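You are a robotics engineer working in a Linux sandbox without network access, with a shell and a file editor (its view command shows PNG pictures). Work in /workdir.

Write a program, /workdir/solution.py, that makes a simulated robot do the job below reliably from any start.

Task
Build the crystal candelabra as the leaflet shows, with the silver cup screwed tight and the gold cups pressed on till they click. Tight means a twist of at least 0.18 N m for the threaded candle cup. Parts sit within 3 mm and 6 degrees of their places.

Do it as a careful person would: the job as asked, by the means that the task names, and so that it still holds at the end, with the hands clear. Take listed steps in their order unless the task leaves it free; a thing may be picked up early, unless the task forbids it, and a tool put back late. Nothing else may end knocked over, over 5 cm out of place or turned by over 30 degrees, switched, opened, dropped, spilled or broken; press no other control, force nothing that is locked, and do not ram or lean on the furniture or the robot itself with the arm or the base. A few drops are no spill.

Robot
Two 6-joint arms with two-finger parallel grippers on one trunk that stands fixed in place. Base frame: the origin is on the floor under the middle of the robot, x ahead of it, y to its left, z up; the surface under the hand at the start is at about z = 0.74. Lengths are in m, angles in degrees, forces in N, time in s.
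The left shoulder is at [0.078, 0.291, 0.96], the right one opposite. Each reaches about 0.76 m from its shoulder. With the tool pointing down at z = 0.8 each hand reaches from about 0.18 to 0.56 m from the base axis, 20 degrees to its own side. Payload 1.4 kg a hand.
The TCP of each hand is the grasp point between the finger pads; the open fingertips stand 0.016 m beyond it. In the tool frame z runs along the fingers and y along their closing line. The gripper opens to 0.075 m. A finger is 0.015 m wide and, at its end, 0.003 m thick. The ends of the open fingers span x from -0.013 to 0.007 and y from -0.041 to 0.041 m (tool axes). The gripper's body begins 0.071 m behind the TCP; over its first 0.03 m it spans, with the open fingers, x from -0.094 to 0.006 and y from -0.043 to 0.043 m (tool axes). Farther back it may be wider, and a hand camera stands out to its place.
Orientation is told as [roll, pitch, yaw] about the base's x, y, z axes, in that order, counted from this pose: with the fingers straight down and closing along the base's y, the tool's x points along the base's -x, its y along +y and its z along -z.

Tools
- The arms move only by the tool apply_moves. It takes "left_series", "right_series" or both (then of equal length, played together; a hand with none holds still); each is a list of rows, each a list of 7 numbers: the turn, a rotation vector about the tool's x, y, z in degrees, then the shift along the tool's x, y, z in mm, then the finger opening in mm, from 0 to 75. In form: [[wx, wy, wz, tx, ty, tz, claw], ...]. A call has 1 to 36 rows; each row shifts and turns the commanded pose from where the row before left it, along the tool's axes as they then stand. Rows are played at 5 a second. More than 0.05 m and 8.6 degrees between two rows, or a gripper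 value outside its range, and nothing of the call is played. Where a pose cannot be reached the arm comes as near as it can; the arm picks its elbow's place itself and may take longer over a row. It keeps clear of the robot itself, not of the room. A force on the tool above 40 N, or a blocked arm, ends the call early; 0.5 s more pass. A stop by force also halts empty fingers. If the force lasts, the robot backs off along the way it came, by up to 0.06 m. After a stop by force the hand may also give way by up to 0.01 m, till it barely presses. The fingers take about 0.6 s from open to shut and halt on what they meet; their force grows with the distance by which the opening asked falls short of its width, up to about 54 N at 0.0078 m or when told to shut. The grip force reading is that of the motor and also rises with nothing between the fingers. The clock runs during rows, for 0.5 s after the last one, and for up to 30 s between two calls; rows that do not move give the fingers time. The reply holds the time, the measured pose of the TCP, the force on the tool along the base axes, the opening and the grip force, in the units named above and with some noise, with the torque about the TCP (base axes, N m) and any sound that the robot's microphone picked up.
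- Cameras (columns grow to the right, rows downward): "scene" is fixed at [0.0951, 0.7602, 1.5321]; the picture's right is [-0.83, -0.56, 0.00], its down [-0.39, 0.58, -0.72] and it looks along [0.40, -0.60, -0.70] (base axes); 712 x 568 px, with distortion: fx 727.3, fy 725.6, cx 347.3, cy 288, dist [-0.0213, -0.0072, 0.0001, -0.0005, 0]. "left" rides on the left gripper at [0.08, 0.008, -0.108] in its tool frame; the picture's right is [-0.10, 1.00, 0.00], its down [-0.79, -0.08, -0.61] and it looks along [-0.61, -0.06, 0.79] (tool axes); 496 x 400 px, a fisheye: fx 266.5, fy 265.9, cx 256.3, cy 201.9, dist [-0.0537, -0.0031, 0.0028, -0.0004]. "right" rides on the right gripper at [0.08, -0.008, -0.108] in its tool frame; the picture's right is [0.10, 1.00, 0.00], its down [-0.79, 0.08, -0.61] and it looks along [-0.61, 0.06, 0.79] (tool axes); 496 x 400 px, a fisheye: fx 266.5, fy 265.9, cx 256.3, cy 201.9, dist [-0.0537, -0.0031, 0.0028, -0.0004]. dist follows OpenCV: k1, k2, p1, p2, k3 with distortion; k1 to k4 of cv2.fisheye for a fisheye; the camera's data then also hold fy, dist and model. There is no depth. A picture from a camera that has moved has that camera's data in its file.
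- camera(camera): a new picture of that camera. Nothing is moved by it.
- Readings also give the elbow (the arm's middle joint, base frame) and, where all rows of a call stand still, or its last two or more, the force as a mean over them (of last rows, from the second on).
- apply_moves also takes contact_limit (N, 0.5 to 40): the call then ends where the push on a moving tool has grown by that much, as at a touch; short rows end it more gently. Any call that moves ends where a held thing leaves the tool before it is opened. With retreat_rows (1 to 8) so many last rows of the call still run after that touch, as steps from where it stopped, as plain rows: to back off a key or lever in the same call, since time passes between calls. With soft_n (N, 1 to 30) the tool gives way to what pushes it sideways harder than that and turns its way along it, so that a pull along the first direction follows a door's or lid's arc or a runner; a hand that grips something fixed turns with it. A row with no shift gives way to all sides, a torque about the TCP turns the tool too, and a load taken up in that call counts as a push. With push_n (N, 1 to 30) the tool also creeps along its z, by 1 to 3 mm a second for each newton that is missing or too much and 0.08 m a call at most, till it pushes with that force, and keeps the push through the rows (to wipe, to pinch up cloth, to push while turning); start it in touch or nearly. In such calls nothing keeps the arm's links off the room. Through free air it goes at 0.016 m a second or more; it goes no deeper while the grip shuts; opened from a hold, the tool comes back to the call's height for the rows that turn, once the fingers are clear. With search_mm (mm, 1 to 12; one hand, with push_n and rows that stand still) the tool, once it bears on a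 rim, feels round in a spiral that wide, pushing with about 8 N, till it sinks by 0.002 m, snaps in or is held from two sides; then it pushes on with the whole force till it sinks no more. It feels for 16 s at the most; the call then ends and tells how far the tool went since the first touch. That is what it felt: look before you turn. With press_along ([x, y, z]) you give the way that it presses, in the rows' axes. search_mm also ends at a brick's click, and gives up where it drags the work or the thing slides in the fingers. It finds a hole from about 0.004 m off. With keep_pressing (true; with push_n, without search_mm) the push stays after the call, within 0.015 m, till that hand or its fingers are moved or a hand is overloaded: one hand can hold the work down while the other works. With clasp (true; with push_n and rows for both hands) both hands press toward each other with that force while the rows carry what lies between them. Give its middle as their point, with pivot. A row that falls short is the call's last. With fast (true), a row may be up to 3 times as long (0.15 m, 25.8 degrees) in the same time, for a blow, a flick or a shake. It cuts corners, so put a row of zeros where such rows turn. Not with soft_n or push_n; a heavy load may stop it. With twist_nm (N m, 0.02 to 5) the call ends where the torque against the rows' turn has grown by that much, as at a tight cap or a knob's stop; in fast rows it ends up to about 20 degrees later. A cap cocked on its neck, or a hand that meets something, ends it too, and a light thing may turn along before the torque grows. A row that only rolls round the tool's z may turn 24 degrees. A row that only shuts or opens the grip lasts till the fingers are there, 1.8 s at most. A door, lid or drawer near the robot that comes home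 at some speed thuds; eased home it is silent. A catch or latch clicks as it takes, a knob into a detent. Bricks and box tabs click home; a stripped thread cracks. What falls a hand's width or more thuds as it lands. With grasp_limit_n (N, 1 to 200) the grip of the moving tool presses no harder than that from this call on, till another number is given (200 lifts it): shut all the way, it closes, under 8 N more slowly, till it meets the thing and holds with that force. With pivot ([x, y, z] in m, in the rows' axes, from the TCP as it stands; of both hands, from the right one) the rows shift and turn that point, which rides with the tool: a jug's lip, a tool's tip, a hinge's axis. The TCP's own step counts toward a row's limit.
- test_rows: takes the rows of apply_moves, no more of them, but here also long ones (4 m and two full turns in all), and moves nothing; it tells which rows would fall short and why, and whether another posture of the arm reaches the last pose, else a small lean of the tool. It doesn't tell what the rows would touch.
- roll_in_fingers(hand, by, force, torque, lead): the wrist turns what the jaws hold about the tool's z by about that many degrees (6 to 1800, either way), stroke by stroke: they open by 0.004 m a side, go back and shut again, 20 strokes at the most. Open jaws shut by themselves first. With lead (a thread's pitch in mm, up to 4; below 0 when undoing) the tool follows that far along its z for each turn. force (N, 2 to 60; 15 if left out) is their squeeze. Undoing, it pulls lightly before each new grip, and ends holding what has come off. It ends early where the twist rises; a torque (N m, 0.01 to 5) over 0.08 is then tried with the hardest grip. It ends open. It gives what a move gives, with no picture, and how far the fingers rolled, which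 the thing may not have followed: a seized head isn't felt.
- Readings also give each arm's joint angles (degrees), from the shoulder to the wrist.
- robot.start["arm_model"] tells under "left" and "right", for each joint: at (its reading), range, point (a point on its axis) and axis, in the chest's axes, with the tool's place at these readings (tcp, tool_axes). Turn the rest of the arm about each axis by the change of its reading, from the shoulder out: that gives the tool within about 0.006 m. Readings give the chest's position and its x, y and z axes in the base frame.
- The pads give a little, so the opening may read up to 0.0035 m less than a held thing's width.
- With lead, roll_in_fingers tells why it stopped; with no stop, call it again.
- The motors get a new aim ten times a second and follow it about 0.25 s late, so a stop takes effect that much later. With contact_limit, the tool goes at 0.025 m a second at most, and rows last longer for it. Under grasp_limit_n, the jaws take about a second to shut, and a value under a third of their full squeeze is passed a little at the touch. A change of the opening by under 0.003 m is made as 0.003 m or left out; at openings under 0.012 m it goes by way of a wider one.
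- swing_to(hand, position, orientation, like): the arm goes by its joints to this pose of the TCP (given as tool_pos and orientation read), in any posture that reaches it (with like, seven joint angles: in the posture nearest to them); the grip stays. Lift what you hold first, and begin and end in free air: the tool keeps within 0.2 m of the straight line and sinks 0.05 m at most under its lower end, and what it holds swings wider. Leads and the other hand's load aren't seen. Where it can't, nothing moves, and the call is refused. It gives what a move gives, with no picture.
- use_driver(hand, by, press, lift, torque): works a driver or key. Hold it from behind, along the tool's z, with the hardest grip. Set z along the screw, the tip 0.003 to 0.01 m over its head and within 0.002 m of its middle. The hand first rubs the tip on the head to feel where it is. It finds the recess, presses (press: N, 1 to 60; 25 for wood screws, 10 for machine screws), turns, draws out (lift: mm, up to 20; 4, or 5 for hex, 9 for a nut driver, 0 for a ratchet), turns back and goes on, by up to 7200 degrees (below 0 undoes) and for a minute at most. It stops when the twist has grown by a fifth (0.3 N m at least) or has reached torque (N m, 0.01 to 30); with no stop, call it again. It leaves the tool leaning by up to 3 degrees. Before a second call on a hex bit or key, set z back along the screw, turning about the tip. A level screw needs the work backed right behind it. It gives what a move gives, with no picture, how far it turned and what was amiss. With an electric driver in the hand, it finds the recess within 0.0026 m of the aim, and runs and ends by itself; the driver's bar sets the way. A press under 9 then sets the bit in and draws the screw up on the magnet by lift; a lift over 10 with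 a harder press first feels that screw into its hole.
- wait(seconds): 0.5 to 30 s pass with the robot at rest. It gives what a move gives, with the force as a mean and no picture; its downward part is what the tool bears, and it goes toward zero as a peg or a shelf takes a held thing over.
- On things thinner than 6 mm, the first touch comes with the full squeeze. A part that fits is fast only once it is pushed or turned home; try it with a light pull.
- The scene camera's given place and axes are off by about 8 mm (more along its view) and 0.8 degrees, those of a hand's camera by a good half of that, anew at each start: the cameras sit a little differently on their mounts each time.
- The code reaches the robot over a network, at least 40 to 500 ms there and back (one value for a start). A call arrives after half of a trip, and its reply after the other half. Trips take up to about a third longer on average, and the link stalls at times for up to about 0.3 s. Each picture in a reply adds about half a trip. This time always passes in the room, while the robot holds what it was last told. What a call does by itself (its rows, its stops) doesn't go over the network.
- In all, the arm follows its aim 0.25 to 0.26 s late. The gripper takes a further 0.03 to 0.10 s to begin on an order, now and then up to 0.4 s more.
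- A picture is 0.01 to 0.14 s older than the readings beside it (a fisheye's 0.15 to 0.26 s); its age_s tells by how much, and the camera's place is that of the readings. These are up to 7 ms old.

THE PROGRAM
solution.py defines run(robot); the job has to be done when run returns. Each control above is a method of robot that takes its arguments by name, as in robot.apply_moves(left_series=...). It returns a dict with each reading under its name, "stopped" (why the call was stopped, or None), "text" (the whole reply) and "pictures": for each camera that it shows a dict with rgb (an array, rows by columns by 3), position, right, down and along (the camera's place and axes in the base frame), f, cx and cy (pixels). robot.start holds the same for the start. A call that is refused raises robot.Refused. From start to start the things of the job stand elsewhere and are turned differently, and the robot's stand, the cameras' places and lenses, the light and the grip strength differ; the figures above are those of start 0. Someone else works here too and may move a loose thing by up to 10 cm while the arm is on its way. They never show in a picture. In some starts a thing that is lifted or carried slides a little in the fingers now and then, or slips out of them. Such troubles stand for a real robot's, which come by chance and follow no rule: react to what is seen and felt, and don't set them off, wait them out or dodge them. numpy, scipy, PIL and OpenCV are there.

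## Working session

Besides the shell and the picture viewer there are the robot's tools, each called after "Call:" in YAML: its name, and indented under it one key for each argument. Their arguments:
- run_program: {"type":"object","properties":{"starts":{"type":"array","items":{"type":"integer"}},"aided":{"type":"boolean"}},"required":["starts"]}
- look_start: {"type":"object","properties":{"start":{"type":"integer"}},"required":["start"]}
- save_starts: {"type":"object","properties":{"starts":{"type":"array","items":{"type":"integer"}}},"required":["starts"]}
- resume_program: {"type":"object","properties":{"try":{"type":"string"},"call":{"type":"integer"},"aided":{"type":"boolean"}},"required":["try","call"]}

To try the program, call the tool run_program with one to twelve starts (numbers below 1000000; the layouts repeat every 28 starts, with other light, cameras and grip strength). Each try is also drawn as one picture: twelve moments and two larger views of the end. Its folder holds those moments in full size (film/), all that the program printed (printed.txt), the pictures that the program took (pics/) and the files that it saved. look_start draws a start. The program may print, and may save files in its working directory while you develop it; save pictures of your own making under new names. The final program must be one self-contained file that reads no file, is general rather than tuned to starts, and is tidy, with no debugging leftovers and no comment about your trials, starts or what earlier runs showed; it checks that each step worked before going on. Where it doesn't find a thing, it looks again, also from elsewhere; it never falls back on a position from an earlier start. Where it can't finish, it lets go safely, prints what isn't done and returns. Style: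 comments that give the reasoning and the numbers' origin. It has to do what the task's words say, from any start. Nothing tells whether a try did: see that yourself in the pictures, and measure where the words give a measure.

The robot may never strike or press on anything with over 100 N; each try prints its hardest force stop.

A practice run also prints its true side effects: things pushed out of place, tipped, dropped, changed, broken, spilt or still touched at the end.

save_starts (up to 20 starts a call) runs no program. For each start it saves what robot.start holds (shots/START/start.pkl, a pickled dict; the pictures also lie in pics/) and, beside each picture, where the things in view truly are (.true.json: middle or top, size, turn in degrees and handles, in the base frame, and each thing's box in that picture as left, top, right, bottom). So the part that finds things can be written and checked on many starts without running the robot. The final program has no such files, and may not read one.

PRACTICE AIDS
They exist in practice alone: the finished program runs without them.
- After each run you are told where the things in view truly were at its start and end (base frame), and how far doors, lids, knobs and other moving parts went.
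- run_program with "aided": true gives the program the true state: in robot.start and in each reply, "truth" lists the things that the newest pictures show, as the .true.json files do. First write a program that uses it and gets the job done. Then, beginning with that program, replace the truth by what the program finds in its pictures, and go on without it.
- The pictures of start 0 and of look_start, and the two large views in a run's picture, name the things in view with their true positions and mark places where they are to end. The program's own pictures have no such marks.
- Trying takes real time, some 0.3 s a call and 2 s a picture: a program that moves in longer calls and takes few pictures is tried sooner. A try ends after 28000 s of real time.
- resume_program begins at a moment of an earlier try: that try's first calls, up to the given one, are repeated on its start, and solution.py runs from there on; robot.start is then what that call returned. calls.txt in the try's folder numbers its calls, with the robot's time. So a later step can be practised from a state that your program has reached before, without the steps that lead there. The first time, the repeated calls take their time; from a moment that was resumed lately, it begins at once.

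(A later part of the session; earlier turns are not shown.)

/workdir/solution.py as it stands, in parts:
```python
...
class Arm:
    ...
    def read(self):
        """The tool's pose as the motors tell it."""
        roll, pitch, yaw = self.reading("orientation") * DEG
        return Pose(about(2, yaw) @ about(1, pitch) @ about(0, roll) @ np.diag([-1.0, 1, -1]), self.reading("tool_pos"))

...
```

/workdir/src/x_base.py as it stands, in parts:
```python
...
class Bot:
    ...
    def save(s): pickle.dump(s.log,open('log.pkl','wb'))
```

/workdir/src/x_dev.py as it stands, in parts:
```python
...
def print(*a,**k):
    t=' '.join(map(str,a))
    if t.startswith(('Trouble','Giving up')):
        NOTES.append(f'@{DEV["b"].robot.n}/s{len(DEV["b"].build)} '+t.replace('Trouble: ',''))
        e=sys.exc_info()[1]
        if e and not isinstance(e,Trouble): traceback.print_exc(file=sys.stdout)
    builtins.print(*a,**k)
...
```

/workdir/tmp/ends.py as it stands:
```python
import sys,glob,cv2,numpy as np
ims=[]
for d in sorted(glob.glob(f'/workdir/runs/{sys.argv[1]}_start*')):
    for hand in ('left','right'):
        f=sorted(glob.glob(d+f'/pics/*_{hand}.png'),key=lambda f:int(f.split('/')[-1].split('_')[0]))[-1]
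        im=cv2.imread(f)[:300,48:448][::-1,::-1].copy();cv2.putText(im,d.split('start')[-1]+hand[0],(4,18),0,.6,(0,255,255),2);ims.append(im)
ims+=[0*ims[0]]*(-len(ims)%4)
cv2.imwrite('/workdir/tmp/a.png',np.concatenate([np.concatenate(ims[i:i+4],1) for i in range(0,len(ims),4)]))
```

View /workdir/tmp/a.png

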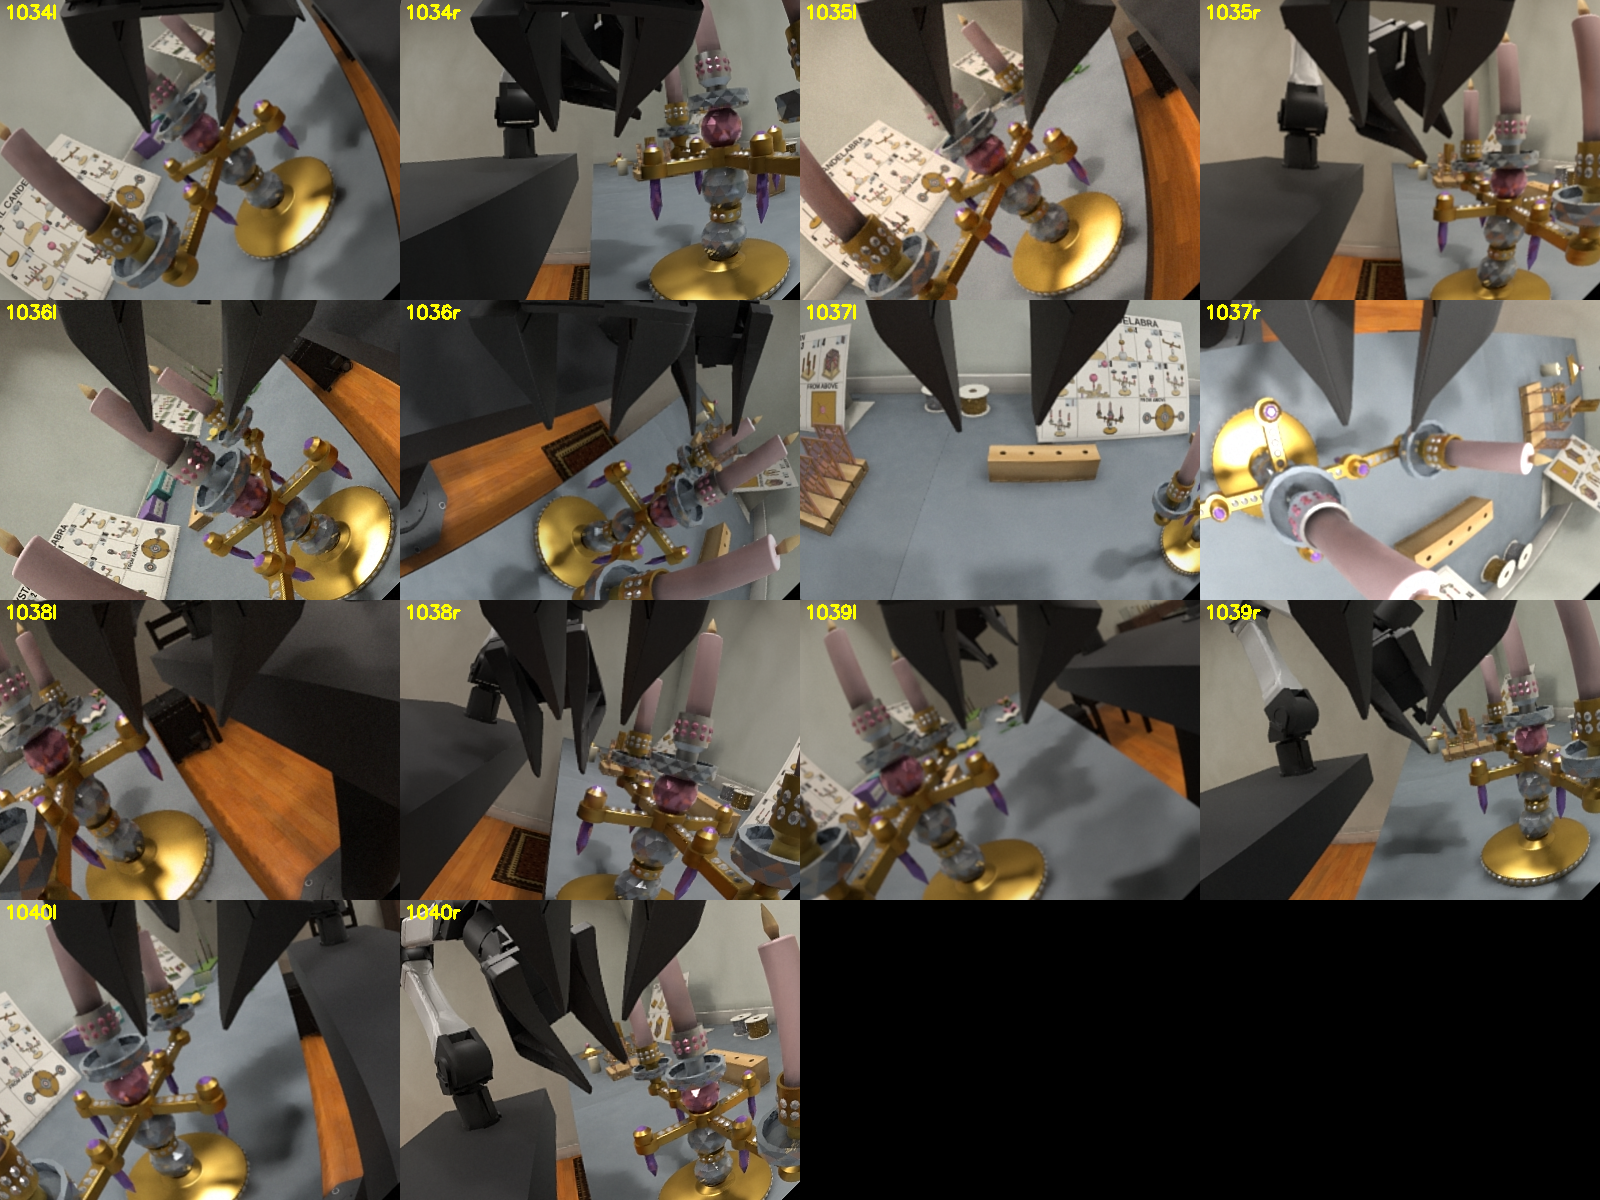

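Call:
run_program:
  starts: [1041,1042,1043,1044,1045,1046,1047]

```text
start 1041: the program ran to its end; ended at 1533 s after 1032 calls; force stops 0; side effects: none; picture: runs/072_start1041/film.png
truly, at the start (base frame, m): candelabra foot middle [0.525, -0.055, 0.825], turned 91.0 degrees; large crystal ball middle [0.279, 0.397, 0.757], turned 115.0 degrees; spacer ring middle [0.495, 0.084, 0.747], turned 176.0 degrees; large crystal ball middle [0.458, 0.155, 0.757], turned 0.0 degrees; cross arm middle [0.305, 0.152, 0.761], turned -77.0 degrees; small crystal ball middle [0.59, 0.487, 0.755], turned -88.0 degrees; drip dish middle [0.569, 0.114, 0.746], turned -114.0 degrees; drip dish middle [0.276, -0.168, 0.746], turned -24.0 degrees; drip dish middle [0.394, -0.306, 0.746], turned 66.0 degrees; taper candle middle [0.53, -0.216, 0.798], turned -83.0 degrees; taper candle middle [0.538, -0.278, 0.798], turned -83.0 degrees; taper candle middle [0.545, -0.339, 0.798], turned -83.0 degrees; crystal drop middle [0.45, 0.231, 0.746], turned 156.0 degrees; crystal drop middle [0.492, 0.321, 0.746], turned -163.0 degrees; crystal drop middle [0.445, 0.434, 0.746], turned 162.0 degrees; crystal drop middle [0.612, 0.293, 0.746], turned -163.0 degrees
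truly, at the end (base frame, m): candelabra foot middle [0.371, -0.068, 0.825], turned 106.0 degrees; large crystal ball middle [0.372, -0.069, 0.831], turned 6.0 degrees; spacer ring middle [0.371, -0.069, 0.807], turned 155.0 degrees; large crystal ball middle [0.371, -0.068, 0.783], turned -24.0 degrees; cross arm middle [0.371, -0.069, 0.869], turned -91.0 degrees; small crystal ball middle [0.371, -0.069, 0.879], turned -160.0 degrees; drip dish middle [0.371, -0.068, 0.9], turned -147.0 degrees; drip dish middle [0.369, -0.189, 0.882], turned -18.0 degrees; drip dish middle [0.373, 0.051, 0.882], turned 115.0 degrees; taper candle middle [0.371, -0.068, 0.971], turned -50.0 degrees; taper candle middle [0.373, 0.051, 0.947], turned -40.0 degrees; taper candle middle [0.369, -0.189, 0.947], turned -60.0 degrees; crystal drop middle [0.37, -0.129, 0.841], turned 44.0 degrees; crystal drop middle [0.372, -0.01, 0.841], turned 61.0 degrees; crystal drop middle [0.431, -0.071, 0.841], turned 25.0 degrees; crystal drop middle [0.311, -0.068, 0.841], turned -58.0 degrees
The twist on the silver cup reads 0.50 N m.
The gold cup has clicked.
Trouble: the fingers shut to 0.0 mm on the gold cup.
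The gold cup has clicked.
The candelabra is built.

start 1042: the program ran to its end; ended at 2029 s after 1034 calls; force stops 0; side effects: none; picture: runs/072_start1042/film.png
truly, at the start (base frame, m): candelabra foot middle [0.41, 0.09, 0.825], turned -90.0 degrees; large crystal ball middle [0.591, 0.443, 0.757], turned -154.0 degrees; spacer ring middle [0.558, -0.015, 0.747], turned 102.0 degrees; large crystal ball middle [0.274, 0.179, 0.757], turned -116.0 degrees; cross arm middle [0.246, 0.363, 0.761], turned -92.0 degrees; small crystal ball middle [0.535, 0.063, 0.755], turned -161.0 degrees; drip dish middle [0.314, -0.053, 0.746], turned -137.0 degrees; drip dish middle [0.451, -0.021, 0.746], turned -87.0 degrees; drip dish middle [0.262, -0.286, 0.746], turned 59.0 degrees; taper candle middle [0.463, -0.106, 0.798], turned -83.0 degrees; taper candle middle [0.471, -0.167, 0.798], turned -83.0 degrees; taper candle middle [0.478, -0.229, 0.798], turned -83.0 degrees; crystal drop middle [0.395, 0.254, 0.746], turned 9.0 degrees; crystal drop middle [0.538, 0.347, 0.746], turned 41.0 degrees; crystal drop middle [0.376, 0.345, 0.746], turned 18.0 degrees; crystal drop middle [0.508, 0.201, 0.746], turned 112.0 degrees
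truly, at the end (base frame, m): candelabra foot middle [0.322, 0.079, 0.825], turned -66.0 degrees; large crystal ball middle [0.322, 0.079, 0.831], turned -175.0 degrees; spacer ring middle [0.322, 0.079, 0.807], turned 93.0 degrees; large crystal ball middle [0.321, 0.079, 0.783], turned -136.0 degrees; cross arm middle [0.322, 0.079, 0.869], turned -92.0 degrees; small crystal ball middle [0.322, 0.079, 0.879], turned 178.0 degrees; drip dish middle [0.322, 0.078, 0.9], turned -112.0 degrees; drip dish middle [0.318, -0.041, 0.882], turned -68.0 degrees; drip dish middle [0.325, 0.199, 0.882], turned 113.0 degrees; taper candle middle [0.318, -0.041, 0.947], turned -70.0 degrees; taper candle middle [0.325, 0.199, 0.947], turned -40.0 degrees; taper candle middle [0.322, 0.079, 0.971], turned -31.0 degrees; crystal drop middle [0.262, 0.081, 0.841], turned -1.0 degrees; crystal drop middle [0.381, 0.076, 0.841], turned 56.0 degrees; crystal drop middle [0.32, 0.02, 0.841], turned -15.0 degrees; threaded candle cup middle [0.322, 0.079, 0.919], turned -176.0 degrees
The twist on the silver cup reads 0.58 N m.
The gold cup has clicked.
Trouble: the left hand is held back by 12 mm.
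The gold cup has clicked.
The candelabra is built.

start 1043: the program ran to its end; ended at 1670 s after 992 calls; force stops 0; side effects: none; picture: runs/072_start1043/film.png
truly, at the start (base frame, m): candelabra foot middle [0.455, 0.094, 0.825], turned -91.0 degrees; large crystal ball middle [0.429, 0.567, 0.757], turned 108.0 degrees; spacer ring middle [0.506, 0.209, 0.747], turned -80.0 degrees; large crystal ball middle [0.707, 0.346, 0.757], turned 171.0 degrees; cross arm middle [0.303, 0.362, 0.761], turned -85.0 degrees; small crystal ball middle [0.638, 0.351, 0.755], turned -159.0 degrees; drip dish middle [0.238, -0.109, 0.746], turned 93.0 degrees; drip dish middle [0.382, -0.23, 0.746], turned -85.0 degrees; drip dish middle [0.276, -0.292, 0.746], turned -70.0 degrees; taper candle middle [0.584, -0.142, 0.798], turned -87.0 degrees; taper candle middle [0.587, -0.204, 0.798], turned -87.0 degrees; taper candle middle [0.59, -0.266, 0.798], turned -87.0 degrees; crystal drop middle [0.457, 0.392, 0.746], turned 131.0 degrees; crystal drop middle [0.429, 0.468, 0.746], turned -172.0 degrees; crystal drop middle [0.588, 0.203, 0.746], turned -146.0 degrees; crystal drop middle [0.326, 0.11, 0.746], turned 67.0 degrees
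truly, at the end (base frame, m): candelabra foot middle [0.423, 0.153, 0.825], turned -71.0 degrees; large crystal ball middle [0.423, 0.153, 0.783], turned 50.0 degrees; spacer ring middle [0.423, 0.152, 0.807], turned -90.0 degrees; large crystal ball middle [0.423, 0.154, 0.831], turned -165.0 degrees; cross arm middle [0.423, 0.153, 0.869], turned -92.0 degrees; small crystal ball middle [0.423, 0.154, 0.879], turned 169.0 degrees; drip dish middle [0.418, 0.033, 0.882], turned -176.0 degrees; drip dish middle [0.423, 0.154, 0.9], turned -46.0 degrees; drip dish middle [0.427, 0.273, 0.882], turned -1.0 degrees; taper candle middle [0.427, 0.273, 0.947], turned -50.0 degrees; taper candle middle [0.418, 0.033, 0.947], turned -50.0 degrees; taper candle middle [0.424, 0.153, 0.971], turned -40.0 degrees; crystal drop middle [0.425, 0.214, 0.841], turned 55.0 degrees; crystal drop middle [0.483, 0.151, 0.841], turned 89.0 degrees; crystal drop middle [0.363, 0.156, 0.841], turned 155.0 degrees; crystal drop middle [0.421, 0.093, 0.841], turned -71.0 degrees
Trouble: the drip dish does not lie quite as was thought.
The twist on the silver cup reads 0.50 N m.
The gold cup has clicked.
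Trouble: the gold cup is no longer where it was.
The gold cup has clicked.
The candelabra is built.

start 1044: the program ran to its end; ended at 1584 s after 1057 calls; force stops 0; side effects: none; picture: runs/072_start1044/film.png
truly, at the start (base frame, m): candelabra foot middle [0.466, -0.003, 0.825], turned -86.0 degrees; large crystal ball middle [0.67, 0.268, 0.757], turned -123.0 degrees; spacer ring middle [0.346, -0.205, 0.747], turned 101.0 degrees; large crystal ball middle [0.362, -0.137, 0.757], turned -98.0 degrees; cross arm middle [0.378, 0.324, 0.761], turned 84.0 degrees; small crystal ball middle [0.332, 0.126, 0.755], turned 129.0 degrees; drip dish middle [0.258, -0.092, 0.746], turned -110.0 degrees; drip dish middle [0.512, -0.129, 0.746], turned -96.0 degrees; drip dish middle [0.334, -0.452, 0.746], turned 106.0 degrees; taper candle middle [0.535, -0.232, 0.798], turned -103.0 degrees; taper candle middle [0.521, -0.293, 0.798], turned -103.0 degrees; taper candle middle [0.507, -0.353, 0.798], turned -103.0 degrees; crystal drop middle [0.638, 0.368, 0.746], turned 58.0 degrees; crystal drop middle [0.336, 0.053, 0.746], turned -74.0 degrees; crystal drop middle [0.6, 0.107, 0.746], turned -70.0 degrees; crystal drop middle [0.587, 0.192, 0.746], turned 33.0 degrees
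truly, at the end (base frame, m): candelabra foot middle [0.41, 0.109, 0.825], turned -67.0 degrees; large crystal ball middle [0.409, 0.11, 0.831], turned 92.0 degrees; spacer ring middle [0.409, 0.108, 0.807], turned 130.0 degrees; large crystal ball middle [0.41, 0.108, 0.783], turned -82.0 degrees; cross arm middle [0.409, 0.109, 0.869], turned 84.0 degrees; small crystal ball middle [0.41, 0.109, 0.879], turned 66.0 degrees; drip dish middle [0.42, 0.229, 0.882], turned -31.0 degrees; drip dish middle [0.409, 0.109, 0.9], turned -69.0 degrees; drip dish middle [0.397, -0.01, 0.882], turned -177.0 degrees; taper candle middle [0.397, -0.011, 0.947], turned -70.0 degrees; taper candle middle [0.421, 0.228, 0.947], turned -42.0 degrees; taper candle middle [0.41, 0.109, 0.971], turned -41.0 degrees; crystal drop middle [0.415, 0.168, 0.841], turned 108.0 degrees; crystal drop middle [0.468, 0.104, 0.841], turned -101.0 degrees; crystal drop middle [0.403, 0.048, 0.841], turned 122.0 degrees; crystal drop middle [0.348, 0.115, 0.841], turned 113.0 degrees
Trouble: the large ball slipped out of the left hand.
The twist on the silver cup reads 0.52 N m.
The gold cup has clicked.
The gold cup has clicked.
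The candelabra is built.

start 1045: the program ran to its end; ended at 1660 s after 1084 calls; force stops 0; side effects: none; picture: runs/072_start1045/film.png
truly, at the start (base frame, m): candelabra foot middle [0.4, -0.113, 0.825], turned 88.0 degrees; large crystal ball middle [0.776, 0.164, 0.757], turned -175.0 degrees; spacer ring middle [0.563, 0.027, 0.747], turned 115.0 degrees; large crystal ball middle [0.481, 0.134, 0.757], turned 89.0 degrees; cross arm middle [0.352, 0.157, 0.761], turned 96.0 degrees; small crystal ball middle [0.662, 0.271, 0.755], turned -143.0 degrees; drip dish middle [0.605, -0.166, 0.746], turned -106.0 degrees; drip dish middle [0.446, -0.451, 0.746], turned 178.0 degrees; drip dish middle [0.468, -0.277, 0.746], turned -45.0 degrees; taper candle middle [0.576, -0.287, 0.798], turned -90.0 degrees; taper candle middle [0.576, -0.349, 0.798], turned -90.0 degrees; taper candle middle [0.577, -0.411, 0.798], turned -90.0 degrees; crystal drop middle [0.501, 0.28, 0.746], turned -169.0 degrees; crystal drop middle [0.479, 0.387, 0.746], turned 135.0 degrees; crystal drop middle [0.55, 0.208, 0.746], turned -160.0 degrees; crystal drop middle [0.649, -0.093, 0.746], turned 136.0 degrees
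truly, at the end (base frame, m): candelabra foot middle [0.381, -0.066, 0.825], turned 109.0 degrees; large crystal ball middle [0.381, -0.066, 0.831], turned -63.0 degrees; spacer ring middle [0.381, -0.066, 0.807], turned 94.0 degrees; large crystal ball middle [0.381, -0.066, 0.783], turned 57.0 degrees; cross arm middle [0.381, -0.067, 0.869], turned 88.0 degrees; small crystal ball middle [0.38, -0.066, 0.879], turned 163.0 degrees; drip dish middle [0.377, -0.187, 0.882], turned -91.0 degrees; drip dish middle [0.38, -0.067, 0.9], turned -127.0 degrees; drip dish middle [0.384, 0.053, 0.882], turned 1.0 degrees; taper candle middle [0.381, -0.067, 0.971], turned -50.0 degrees; taper candle middle [0.384, 0.053, 0.947], turned -39.0 degrees; taper candle middle [0.377, -0.187, 0.947], turned -60.0 degrees; crystal drop middle [0.44, -0.068, 0.841], turned 50.0 degrees; crystal drop middle [0.382, -0.006, 0.841], turned 49.0 degrees; crystal drop middle [0.32, -0.065, 0.841], turned -87.0 degrees; crystal drop middle [0.379, -0.126, 0.841], turned 53.0 degrees
Trouble: the large ball slipped out of the left hand.
Trouble: the large ball slipped out of the left hand.
Trouble: the left arm cannot hold the large ball upright.
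Trouble: the left arm cannot hold the large ball upright.
Trouble: the drop does not lie quite as was thought.
The twist on the silver cup reads 0.41 N m.
The gold cup has clicked.
The gold cup has clicked.
The candelabra is built.

start 1046: the program ran to its end; ended at 1366 s after 947 calls; force stops 0; side effects: none; picture: runs/072_start1046/film.png
truly, at the start (base frame, m): candelabra foot middle [0.534, 0.028, 0.825], turned 90.0 degrees; large crystal ball middle [0.526, 0.147, 0.757], turned 78.0 degrees; spacer ring middle [0.397, -0.008, 0.747], turned 137.0 degrees; large crystal ball middle [0.472, -0.215, 0.757], turned -89.0 degrees; cross arm middle [0.375, 0.175, 0.761], turned -90.0 degrees; small crystal ball middle [0.617, 0.415, 0.755], turned -127.0 degrees; drip dish middle [0.382, -0.214, 0.746], turned -97.0 degrees; drip dish middle [0.278, -0.229, 0.746], turned -47.0 degrees; drip dish middle [0.376, -0.407, 0.746], turned 22.0 degrees; taper candle middle [0.573, -0.168, 0.798], turned -97.0 degrees; taper candle middle [0.566, -0.23, 0.798], turned -97.0 degrees; taper candle middle [0.558, -0.291, 0.798], turned -97.0 degrees; crystal drop middle [0.36, 0.422, 0.746], turned 43.0 degrees; crystal drop middle [0.526, 0.36, 0.746], turned -81.0 degrees; crystal drop middle [0.447, 0.382, 0.746], turned -132.0 degrees; crystal drop middle [0.299, -0.021, 0.746], turned -69.0 degrees
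truly, at the end (base frame, m): candelabra foot middle [0.327, -0.03, 0.825], turned 108.0 degrees; large crystal ball middle [0.326, -0.03, 0.831], turned 26.0 degrees; spacer ring middle [0.326, -0.031, 0.807], turned 118.0 degrees; large crystal ball middle [0.326, -0.031, 0.783], turned -61.0 degrees; cross arm middle [0.326, -0.03, 0.869], turned -102.0 degrees; small crystal ball middle [0.327, -0.03, 0.879], turned 162.0 degrees; drip dish middle [0.35, 0.087, 0.882], turned -39.0 degrees; drip dish middle [0.302, -0.147, 0.882], turned 18.0 degrees; drip dish middle [0.327, -0.031, 0.9], turned 75.0 degrees; taper candle middle [0.302, -0.148, 0.947], turned -82.0 degrees; taper candle middle [0.35, 0.088, 0.947], turned -49.0 degrees; taper candle middle [0.327, -0.03, 0.971], turned -40.0 degrees; crystal drop middle [0.384, -0.042, 0.841], turned -3.0 degrees; crystal drop middle [0.267, -0.017, 0.841], turned 99.0 degrees; crystal drop middle [0.338, 0.028, 0.841], turned 33.0 degrees; crystal drop middle [0.314, -0.089, 0.841], turned -166.0 degrees
Trouble: the drip dish is no longer where it was.
The twist on the silver cup reads 0.31 N m.
The gold cup has clicked.
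The gold cup has clicked.
The candelabra is built.

start 1047: the program ran to its end; ended at 1663 s after 1036 calls; force stops 0; side effects: none; picture: runs/072_start1047/film.png
truly, at the start (base frame, m): candelabra foot middle [0.33, -0.008, 0.825], turned 11.0 degrees; large crystal ball middle [0.576, 0.415, 0.757], turned 69.0 degrees; spacer ring middle [0.617, 0.526, 0.747], turned 39.0 degrees; large crystal ball middle [0.367, 0.13, 0.757], turned -55.0 degrees; cross arm middle [0.261, 0.369, 0.761], turned -102.0 degrees; small crystal ball middle [0.437, 0.165, 0.755], turned 169.0 degrees; drip dish middle [0.207, 0.051, 0.746], turned -4.0 degrees; drip dish middle [0.258, -0.288, 0.746], turned 132.0 degrees; drip dish middle [0.328, -0.19, 0.746], turned -36.0 degrees; taper candle middle [0.457, -0.142, 0.798], turned -88.0 degrees; taper candle middle [0.459, -0.204, 0.798], turned -88.0 degrees; taper candle middle [0.46, -0.266, 0.798], turned -88.0 degrees; crystal drop middle [0.385, 0.34, 0.746], turned 159.0 degrees; crystal drop middle [0.636, 0.415, 0.746], turned -171.0 degrees; crystal drop middle [0.267, 0.546, 0.746], turned -99.0 degrees; crystal drop middle [0.517, 0.105, 0.746], turned 176.0 degrees
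truly, at the end (base frame, m): candelabra foot middle [0.319, 0.125, 0.825], turned 38.0 degrees; large crystal ball middle [0.318, 0.125, 0.831], turned 17.0 degrees; spacer ring middle [0.318, 0.125, 0.807], turned -8.0 degrees; large crystal ball middle [0.318, 0.125, 0.783], turned -82.0 degrees; cross arm middle [0.319, 0.125, 0.869], turned -90.0 degrees; small crystal ball middle [0.319, 0.125, 0.879], turned -173.0 degrees; drip dish middle [0.319, 0.124, 0.9], turned 23.0 degrees; drip dish middle [0.318, 0.005, 0.882], turned 162.0 degrees; drip dish middle [0.32, 0.245, 0.882], turned 12.0 degrees; taper candle middle [0.318, 0.004, 0.947], turned -60.0 degrees; taper candle middle [0.32, 0.244, 0.947], turned -31.0 degrees; taper candle middle [0.319, 0.125, 0.971], turned -29.0 degrees; crystal drop middle [0.319, 0.184, 0.841], turned -96.0 degrees; crystal drop middle [0.259, 0.124, 0.841], turned 153.0 degrees; crystal drop middle [0.318, 0.065, 0.841], turned 156.0 degrees; crystal drop middle [0.378, 0.125, 0.841], turned 60.0 degrees
Trouble: the drop slipped out of the left hand.
The twist on the silver cup reads 0.42 N m.
The gold cup has clicked.
The gold cup has clicked.
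The candelabra is built.
```

```bash
cd /workdir; rm -f tmp/a.png; python3 tmp/ends.py 072
```

```text
(no output)
```

View /workdir/tmp/a.png

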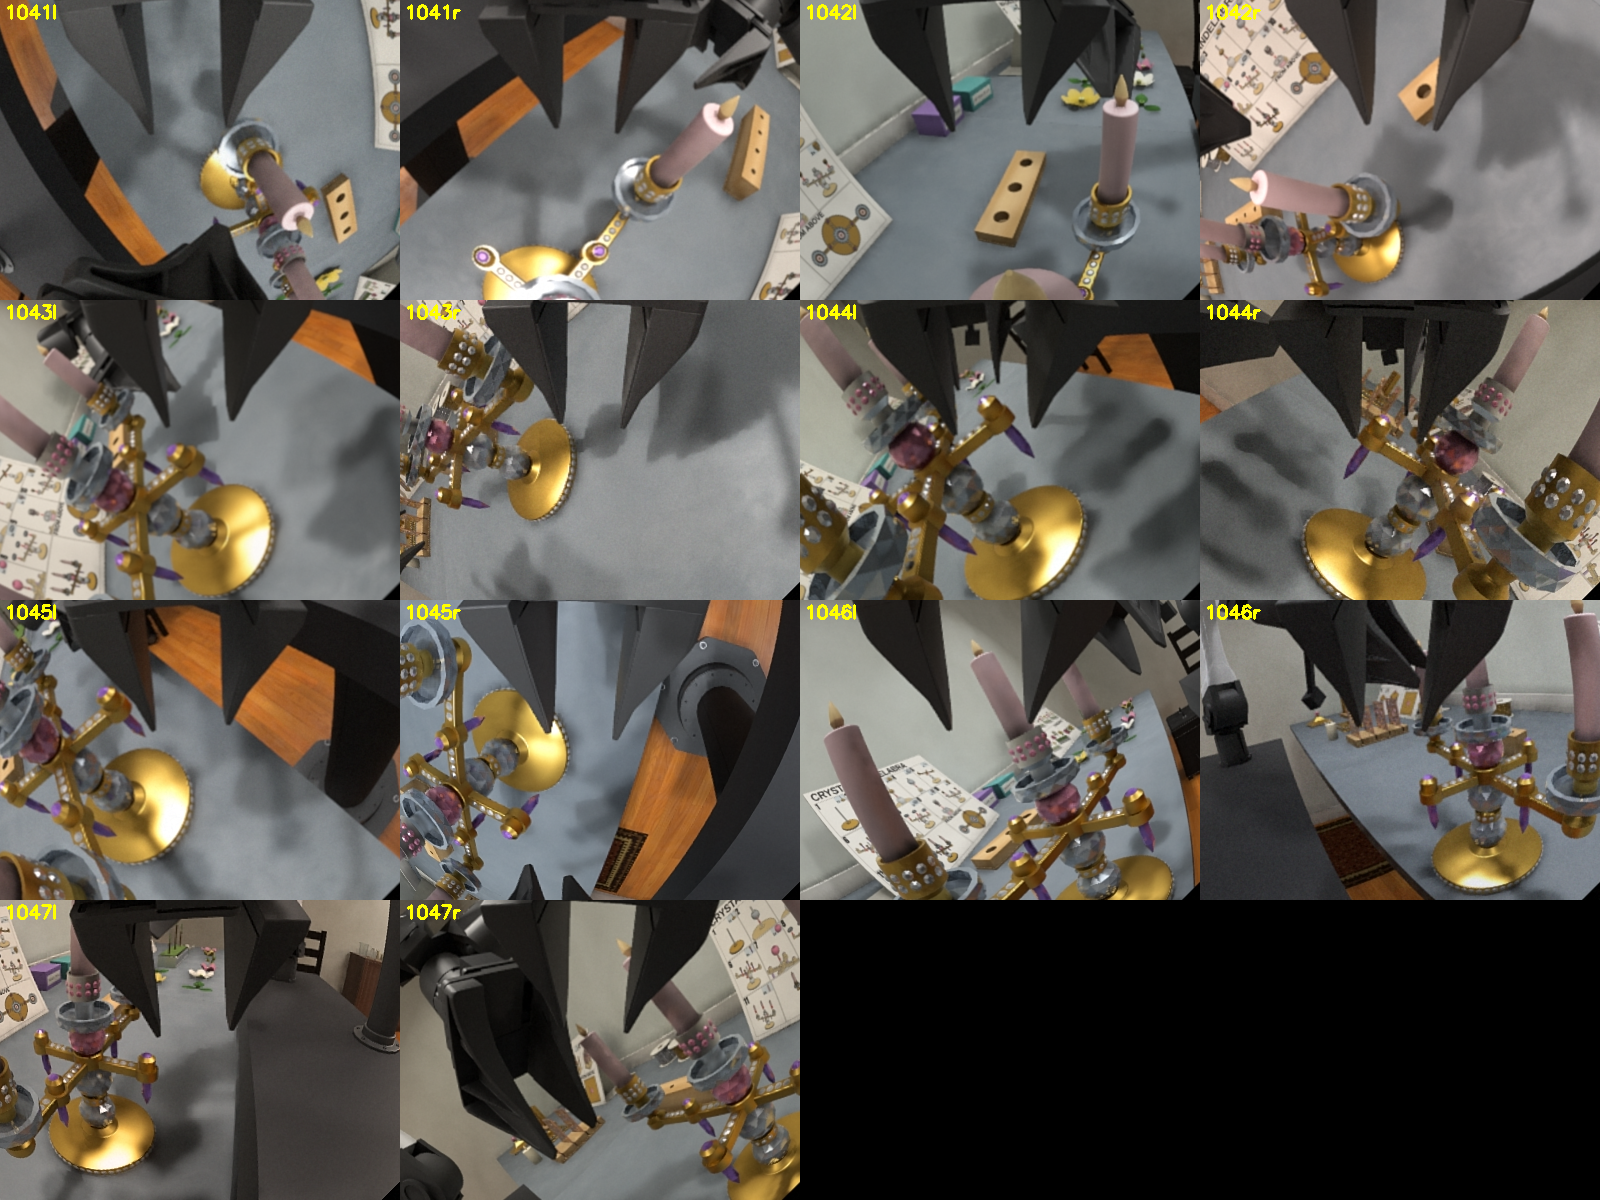

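```bash
cd /workdir && cmp solution.py old/final_candidate_2.py && echo SAME && wc -l solution.py && python3 -c "import ast;ast.parse(open('solution.py').read());print('parses')" && grep -n -E "open\(|pickle|truth|imwrite|\.save\(|np\.load|json" solution.py | head; ls runs/072_start1042; ls runs/072_start1042/pics | grep png | tail -14; tail -40 runs/072_start1042/printed.txt
```

```text
SAME
3027 solution.py
parses
calls.txt
film
film.png
pics
printed.txt
solution.py
954_left.png
955_right.png
958_left.png
959_right.png
965_left.png
966_right.png
977_left.png
978_right.png
981_right.png
984_right.png
990_right.png
995_right.png
996_left.png
999_right.png
The twist on the silver cup reads 0.58 N m.
The gold cup has clicked.
Trouble: the left hand is held back by 12 mm.
The gold cup has clicked.
The candelabra is built.
```

```bash
cd /workdir && python3 - <<'E'
from PIL import Image, ImageDraw
import glob,os
fs=sorted(glob.glob('runs/072_start1042/pics/*.png'),key=lambda f:int(os.path.basename(f).split('_')[0]))[-9:]
W,H=496,400
sh=Image.new('RGB',(W*3,H*3))
for i,f in enumerate(fs):
    im=Image.open(f).convert('RGB').resize((W,H))
    ImageDraw.Draw(im).text((4,4),os.path.basename(f),fill=(255,0,0))
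    sh.paste(im,((i%3)*W,(i//3)*H))
sh.save('tmp/c1042.png')
E
ls runs/072_start1042/film
```

```text
00_0s.png
01_46s.png
02_90s.png
03_174s.png
04_307s.png
05_468s.png
06_683s.png
07_842s.png
08_1041s.png
09_1353s.png
10_1676s.png
11_2029s.png
```

View /workdir/tmp/c1042.png

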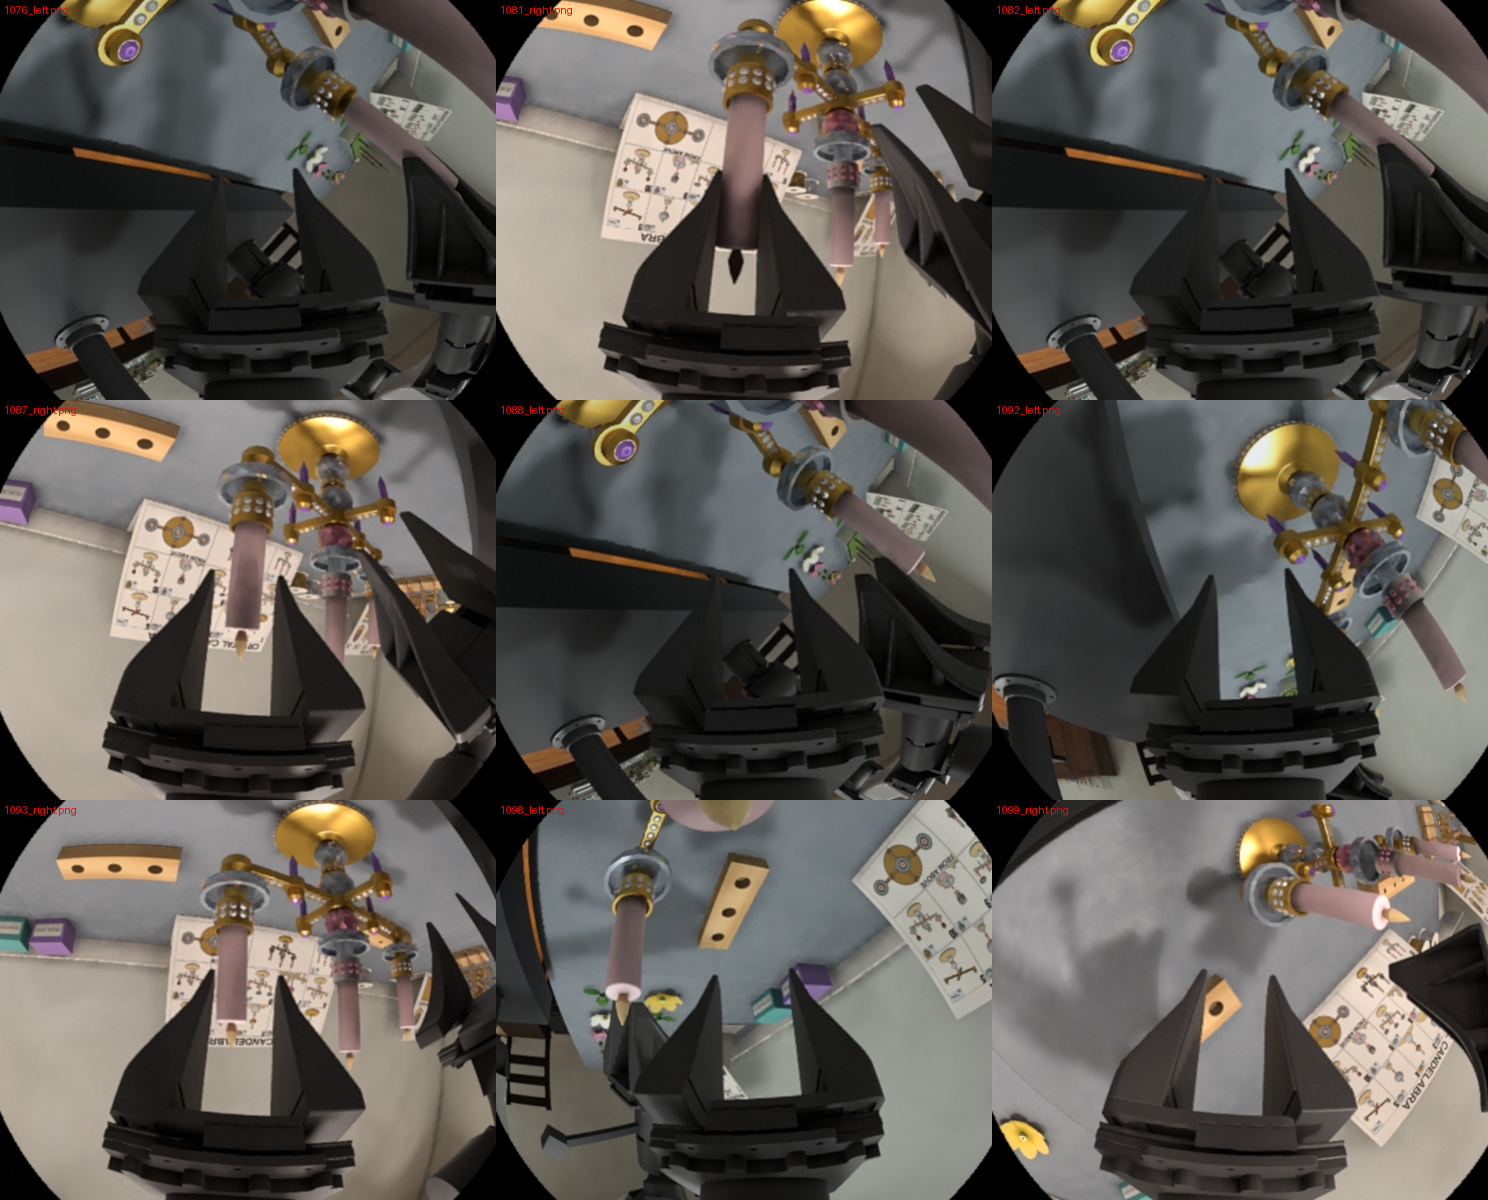

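```bash
cd /workdir && python3 - <<'E'
from PIL import Image
a=Image.open('runs/072_start1042/pics/1092_left.png').convert('RGB').crop((230,0,480,230)).resize((1000,920),Image.LANCZOS)
b=Image.open('runs/072_start1042/pics/1087_right.png').convert('RGB').crop((250,10,430,200)).resize((872,920),Image.LANCZOS)
s=Image.new('RGB',(1872,920)); s.paste(a,(0,0)); s.paste(b,(1000,0)); s.save('tmp/c1042z.png')
E
```

```text
(no output)
```

View /workdir/tmp/c1042z.png

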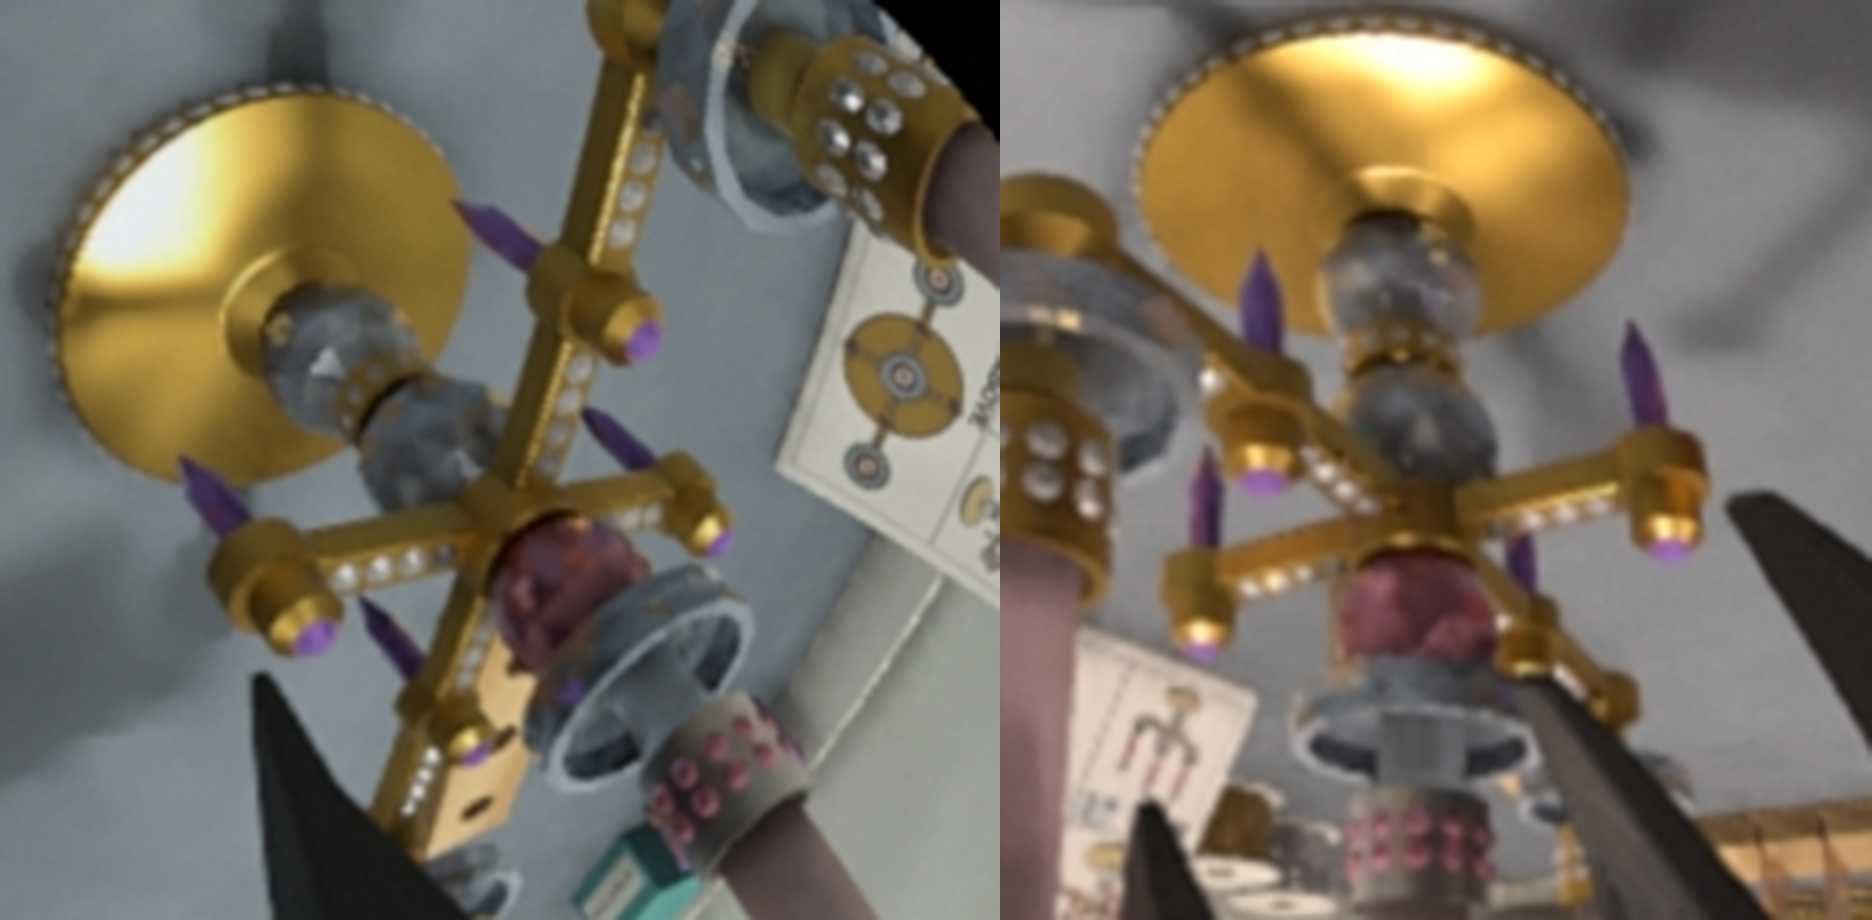

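```bash
cd /workdir && grep -n -i -E "twist|TIGHT" solution.py | head -60; grep -h "twist" runs/069_*/printed.txt runs/07[0-2]_*/printed.txt | sort | uniq -c
```

```text
9:   twist is reached, and each gold cup is pressed until its click is heard.
1321:                # The way out of a tight place is mostly straight back or up.
2402:# The twist (N m) that has to be read at two notches in a row: 0.18 is asked for, and the joints' friction
2404:TIGHT = 0.29
2695:        """Run the silver cup down its thread stroke by stroke, then tighten it."""
2730:        # It takes about 3.3 turns. Where the twist rises, it is tried notch by notch with the hardest grip.
2733:            if turn_to(count - 1, True, twist_nm=0.12):
2735:                twists = [0]
2737:                    twists.append(arm.reading("ft_torque")[2])
2738:                    if min(twists[-2:]) > TIGHT:
2739:                        print(f"The twist on the silver cup reads {twists[-1]:.2f} N m.")
2744:        raise Trouble("the silver cup does not get tight")
2746:    def tighten(self, cup):
2754:            raise Trouble("the silver cup is tight before it is down")
2984:            self.insist(self.tighten, part)
      1 The twist on the silver cup reads 0.30 N m.
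      1 The twist on the silver cup reads 0.31 N m.
      2 The twist on the silver cup reads 0.33 N m.
      1 The twist on the silver cup reads 0.37 N m.
      1 The twist on the silver cup reads 0.38 N m.
      2 The twist on the silver cup reads 0.39 N m.
      2 The twist on the silver cup reads 0.40 N m.
      4 The twist on the silver cup reads 0.41 N m.
      1 The twist on the silver cup reads 0.42 N m.
      2 The twist on the silver cup reads 0.43 N m.
      1 The twist on the silver cup reads 0.47 N m.
      1 The twist on the silver cup reads 0.49 N m.
      3 The twist on the silver cup reads 0.50 N m.
      1 The twist on the silver cup reads 0.51 N m.
      2 The twist on the silver cup reads 0.52 N m.
      1 The twist on the silver cup reads 0.53 N m.
      1 The twist on the silver cup reads 0.55 N m.
      1 The twist on the silver cup reads 0.58 N m.
```

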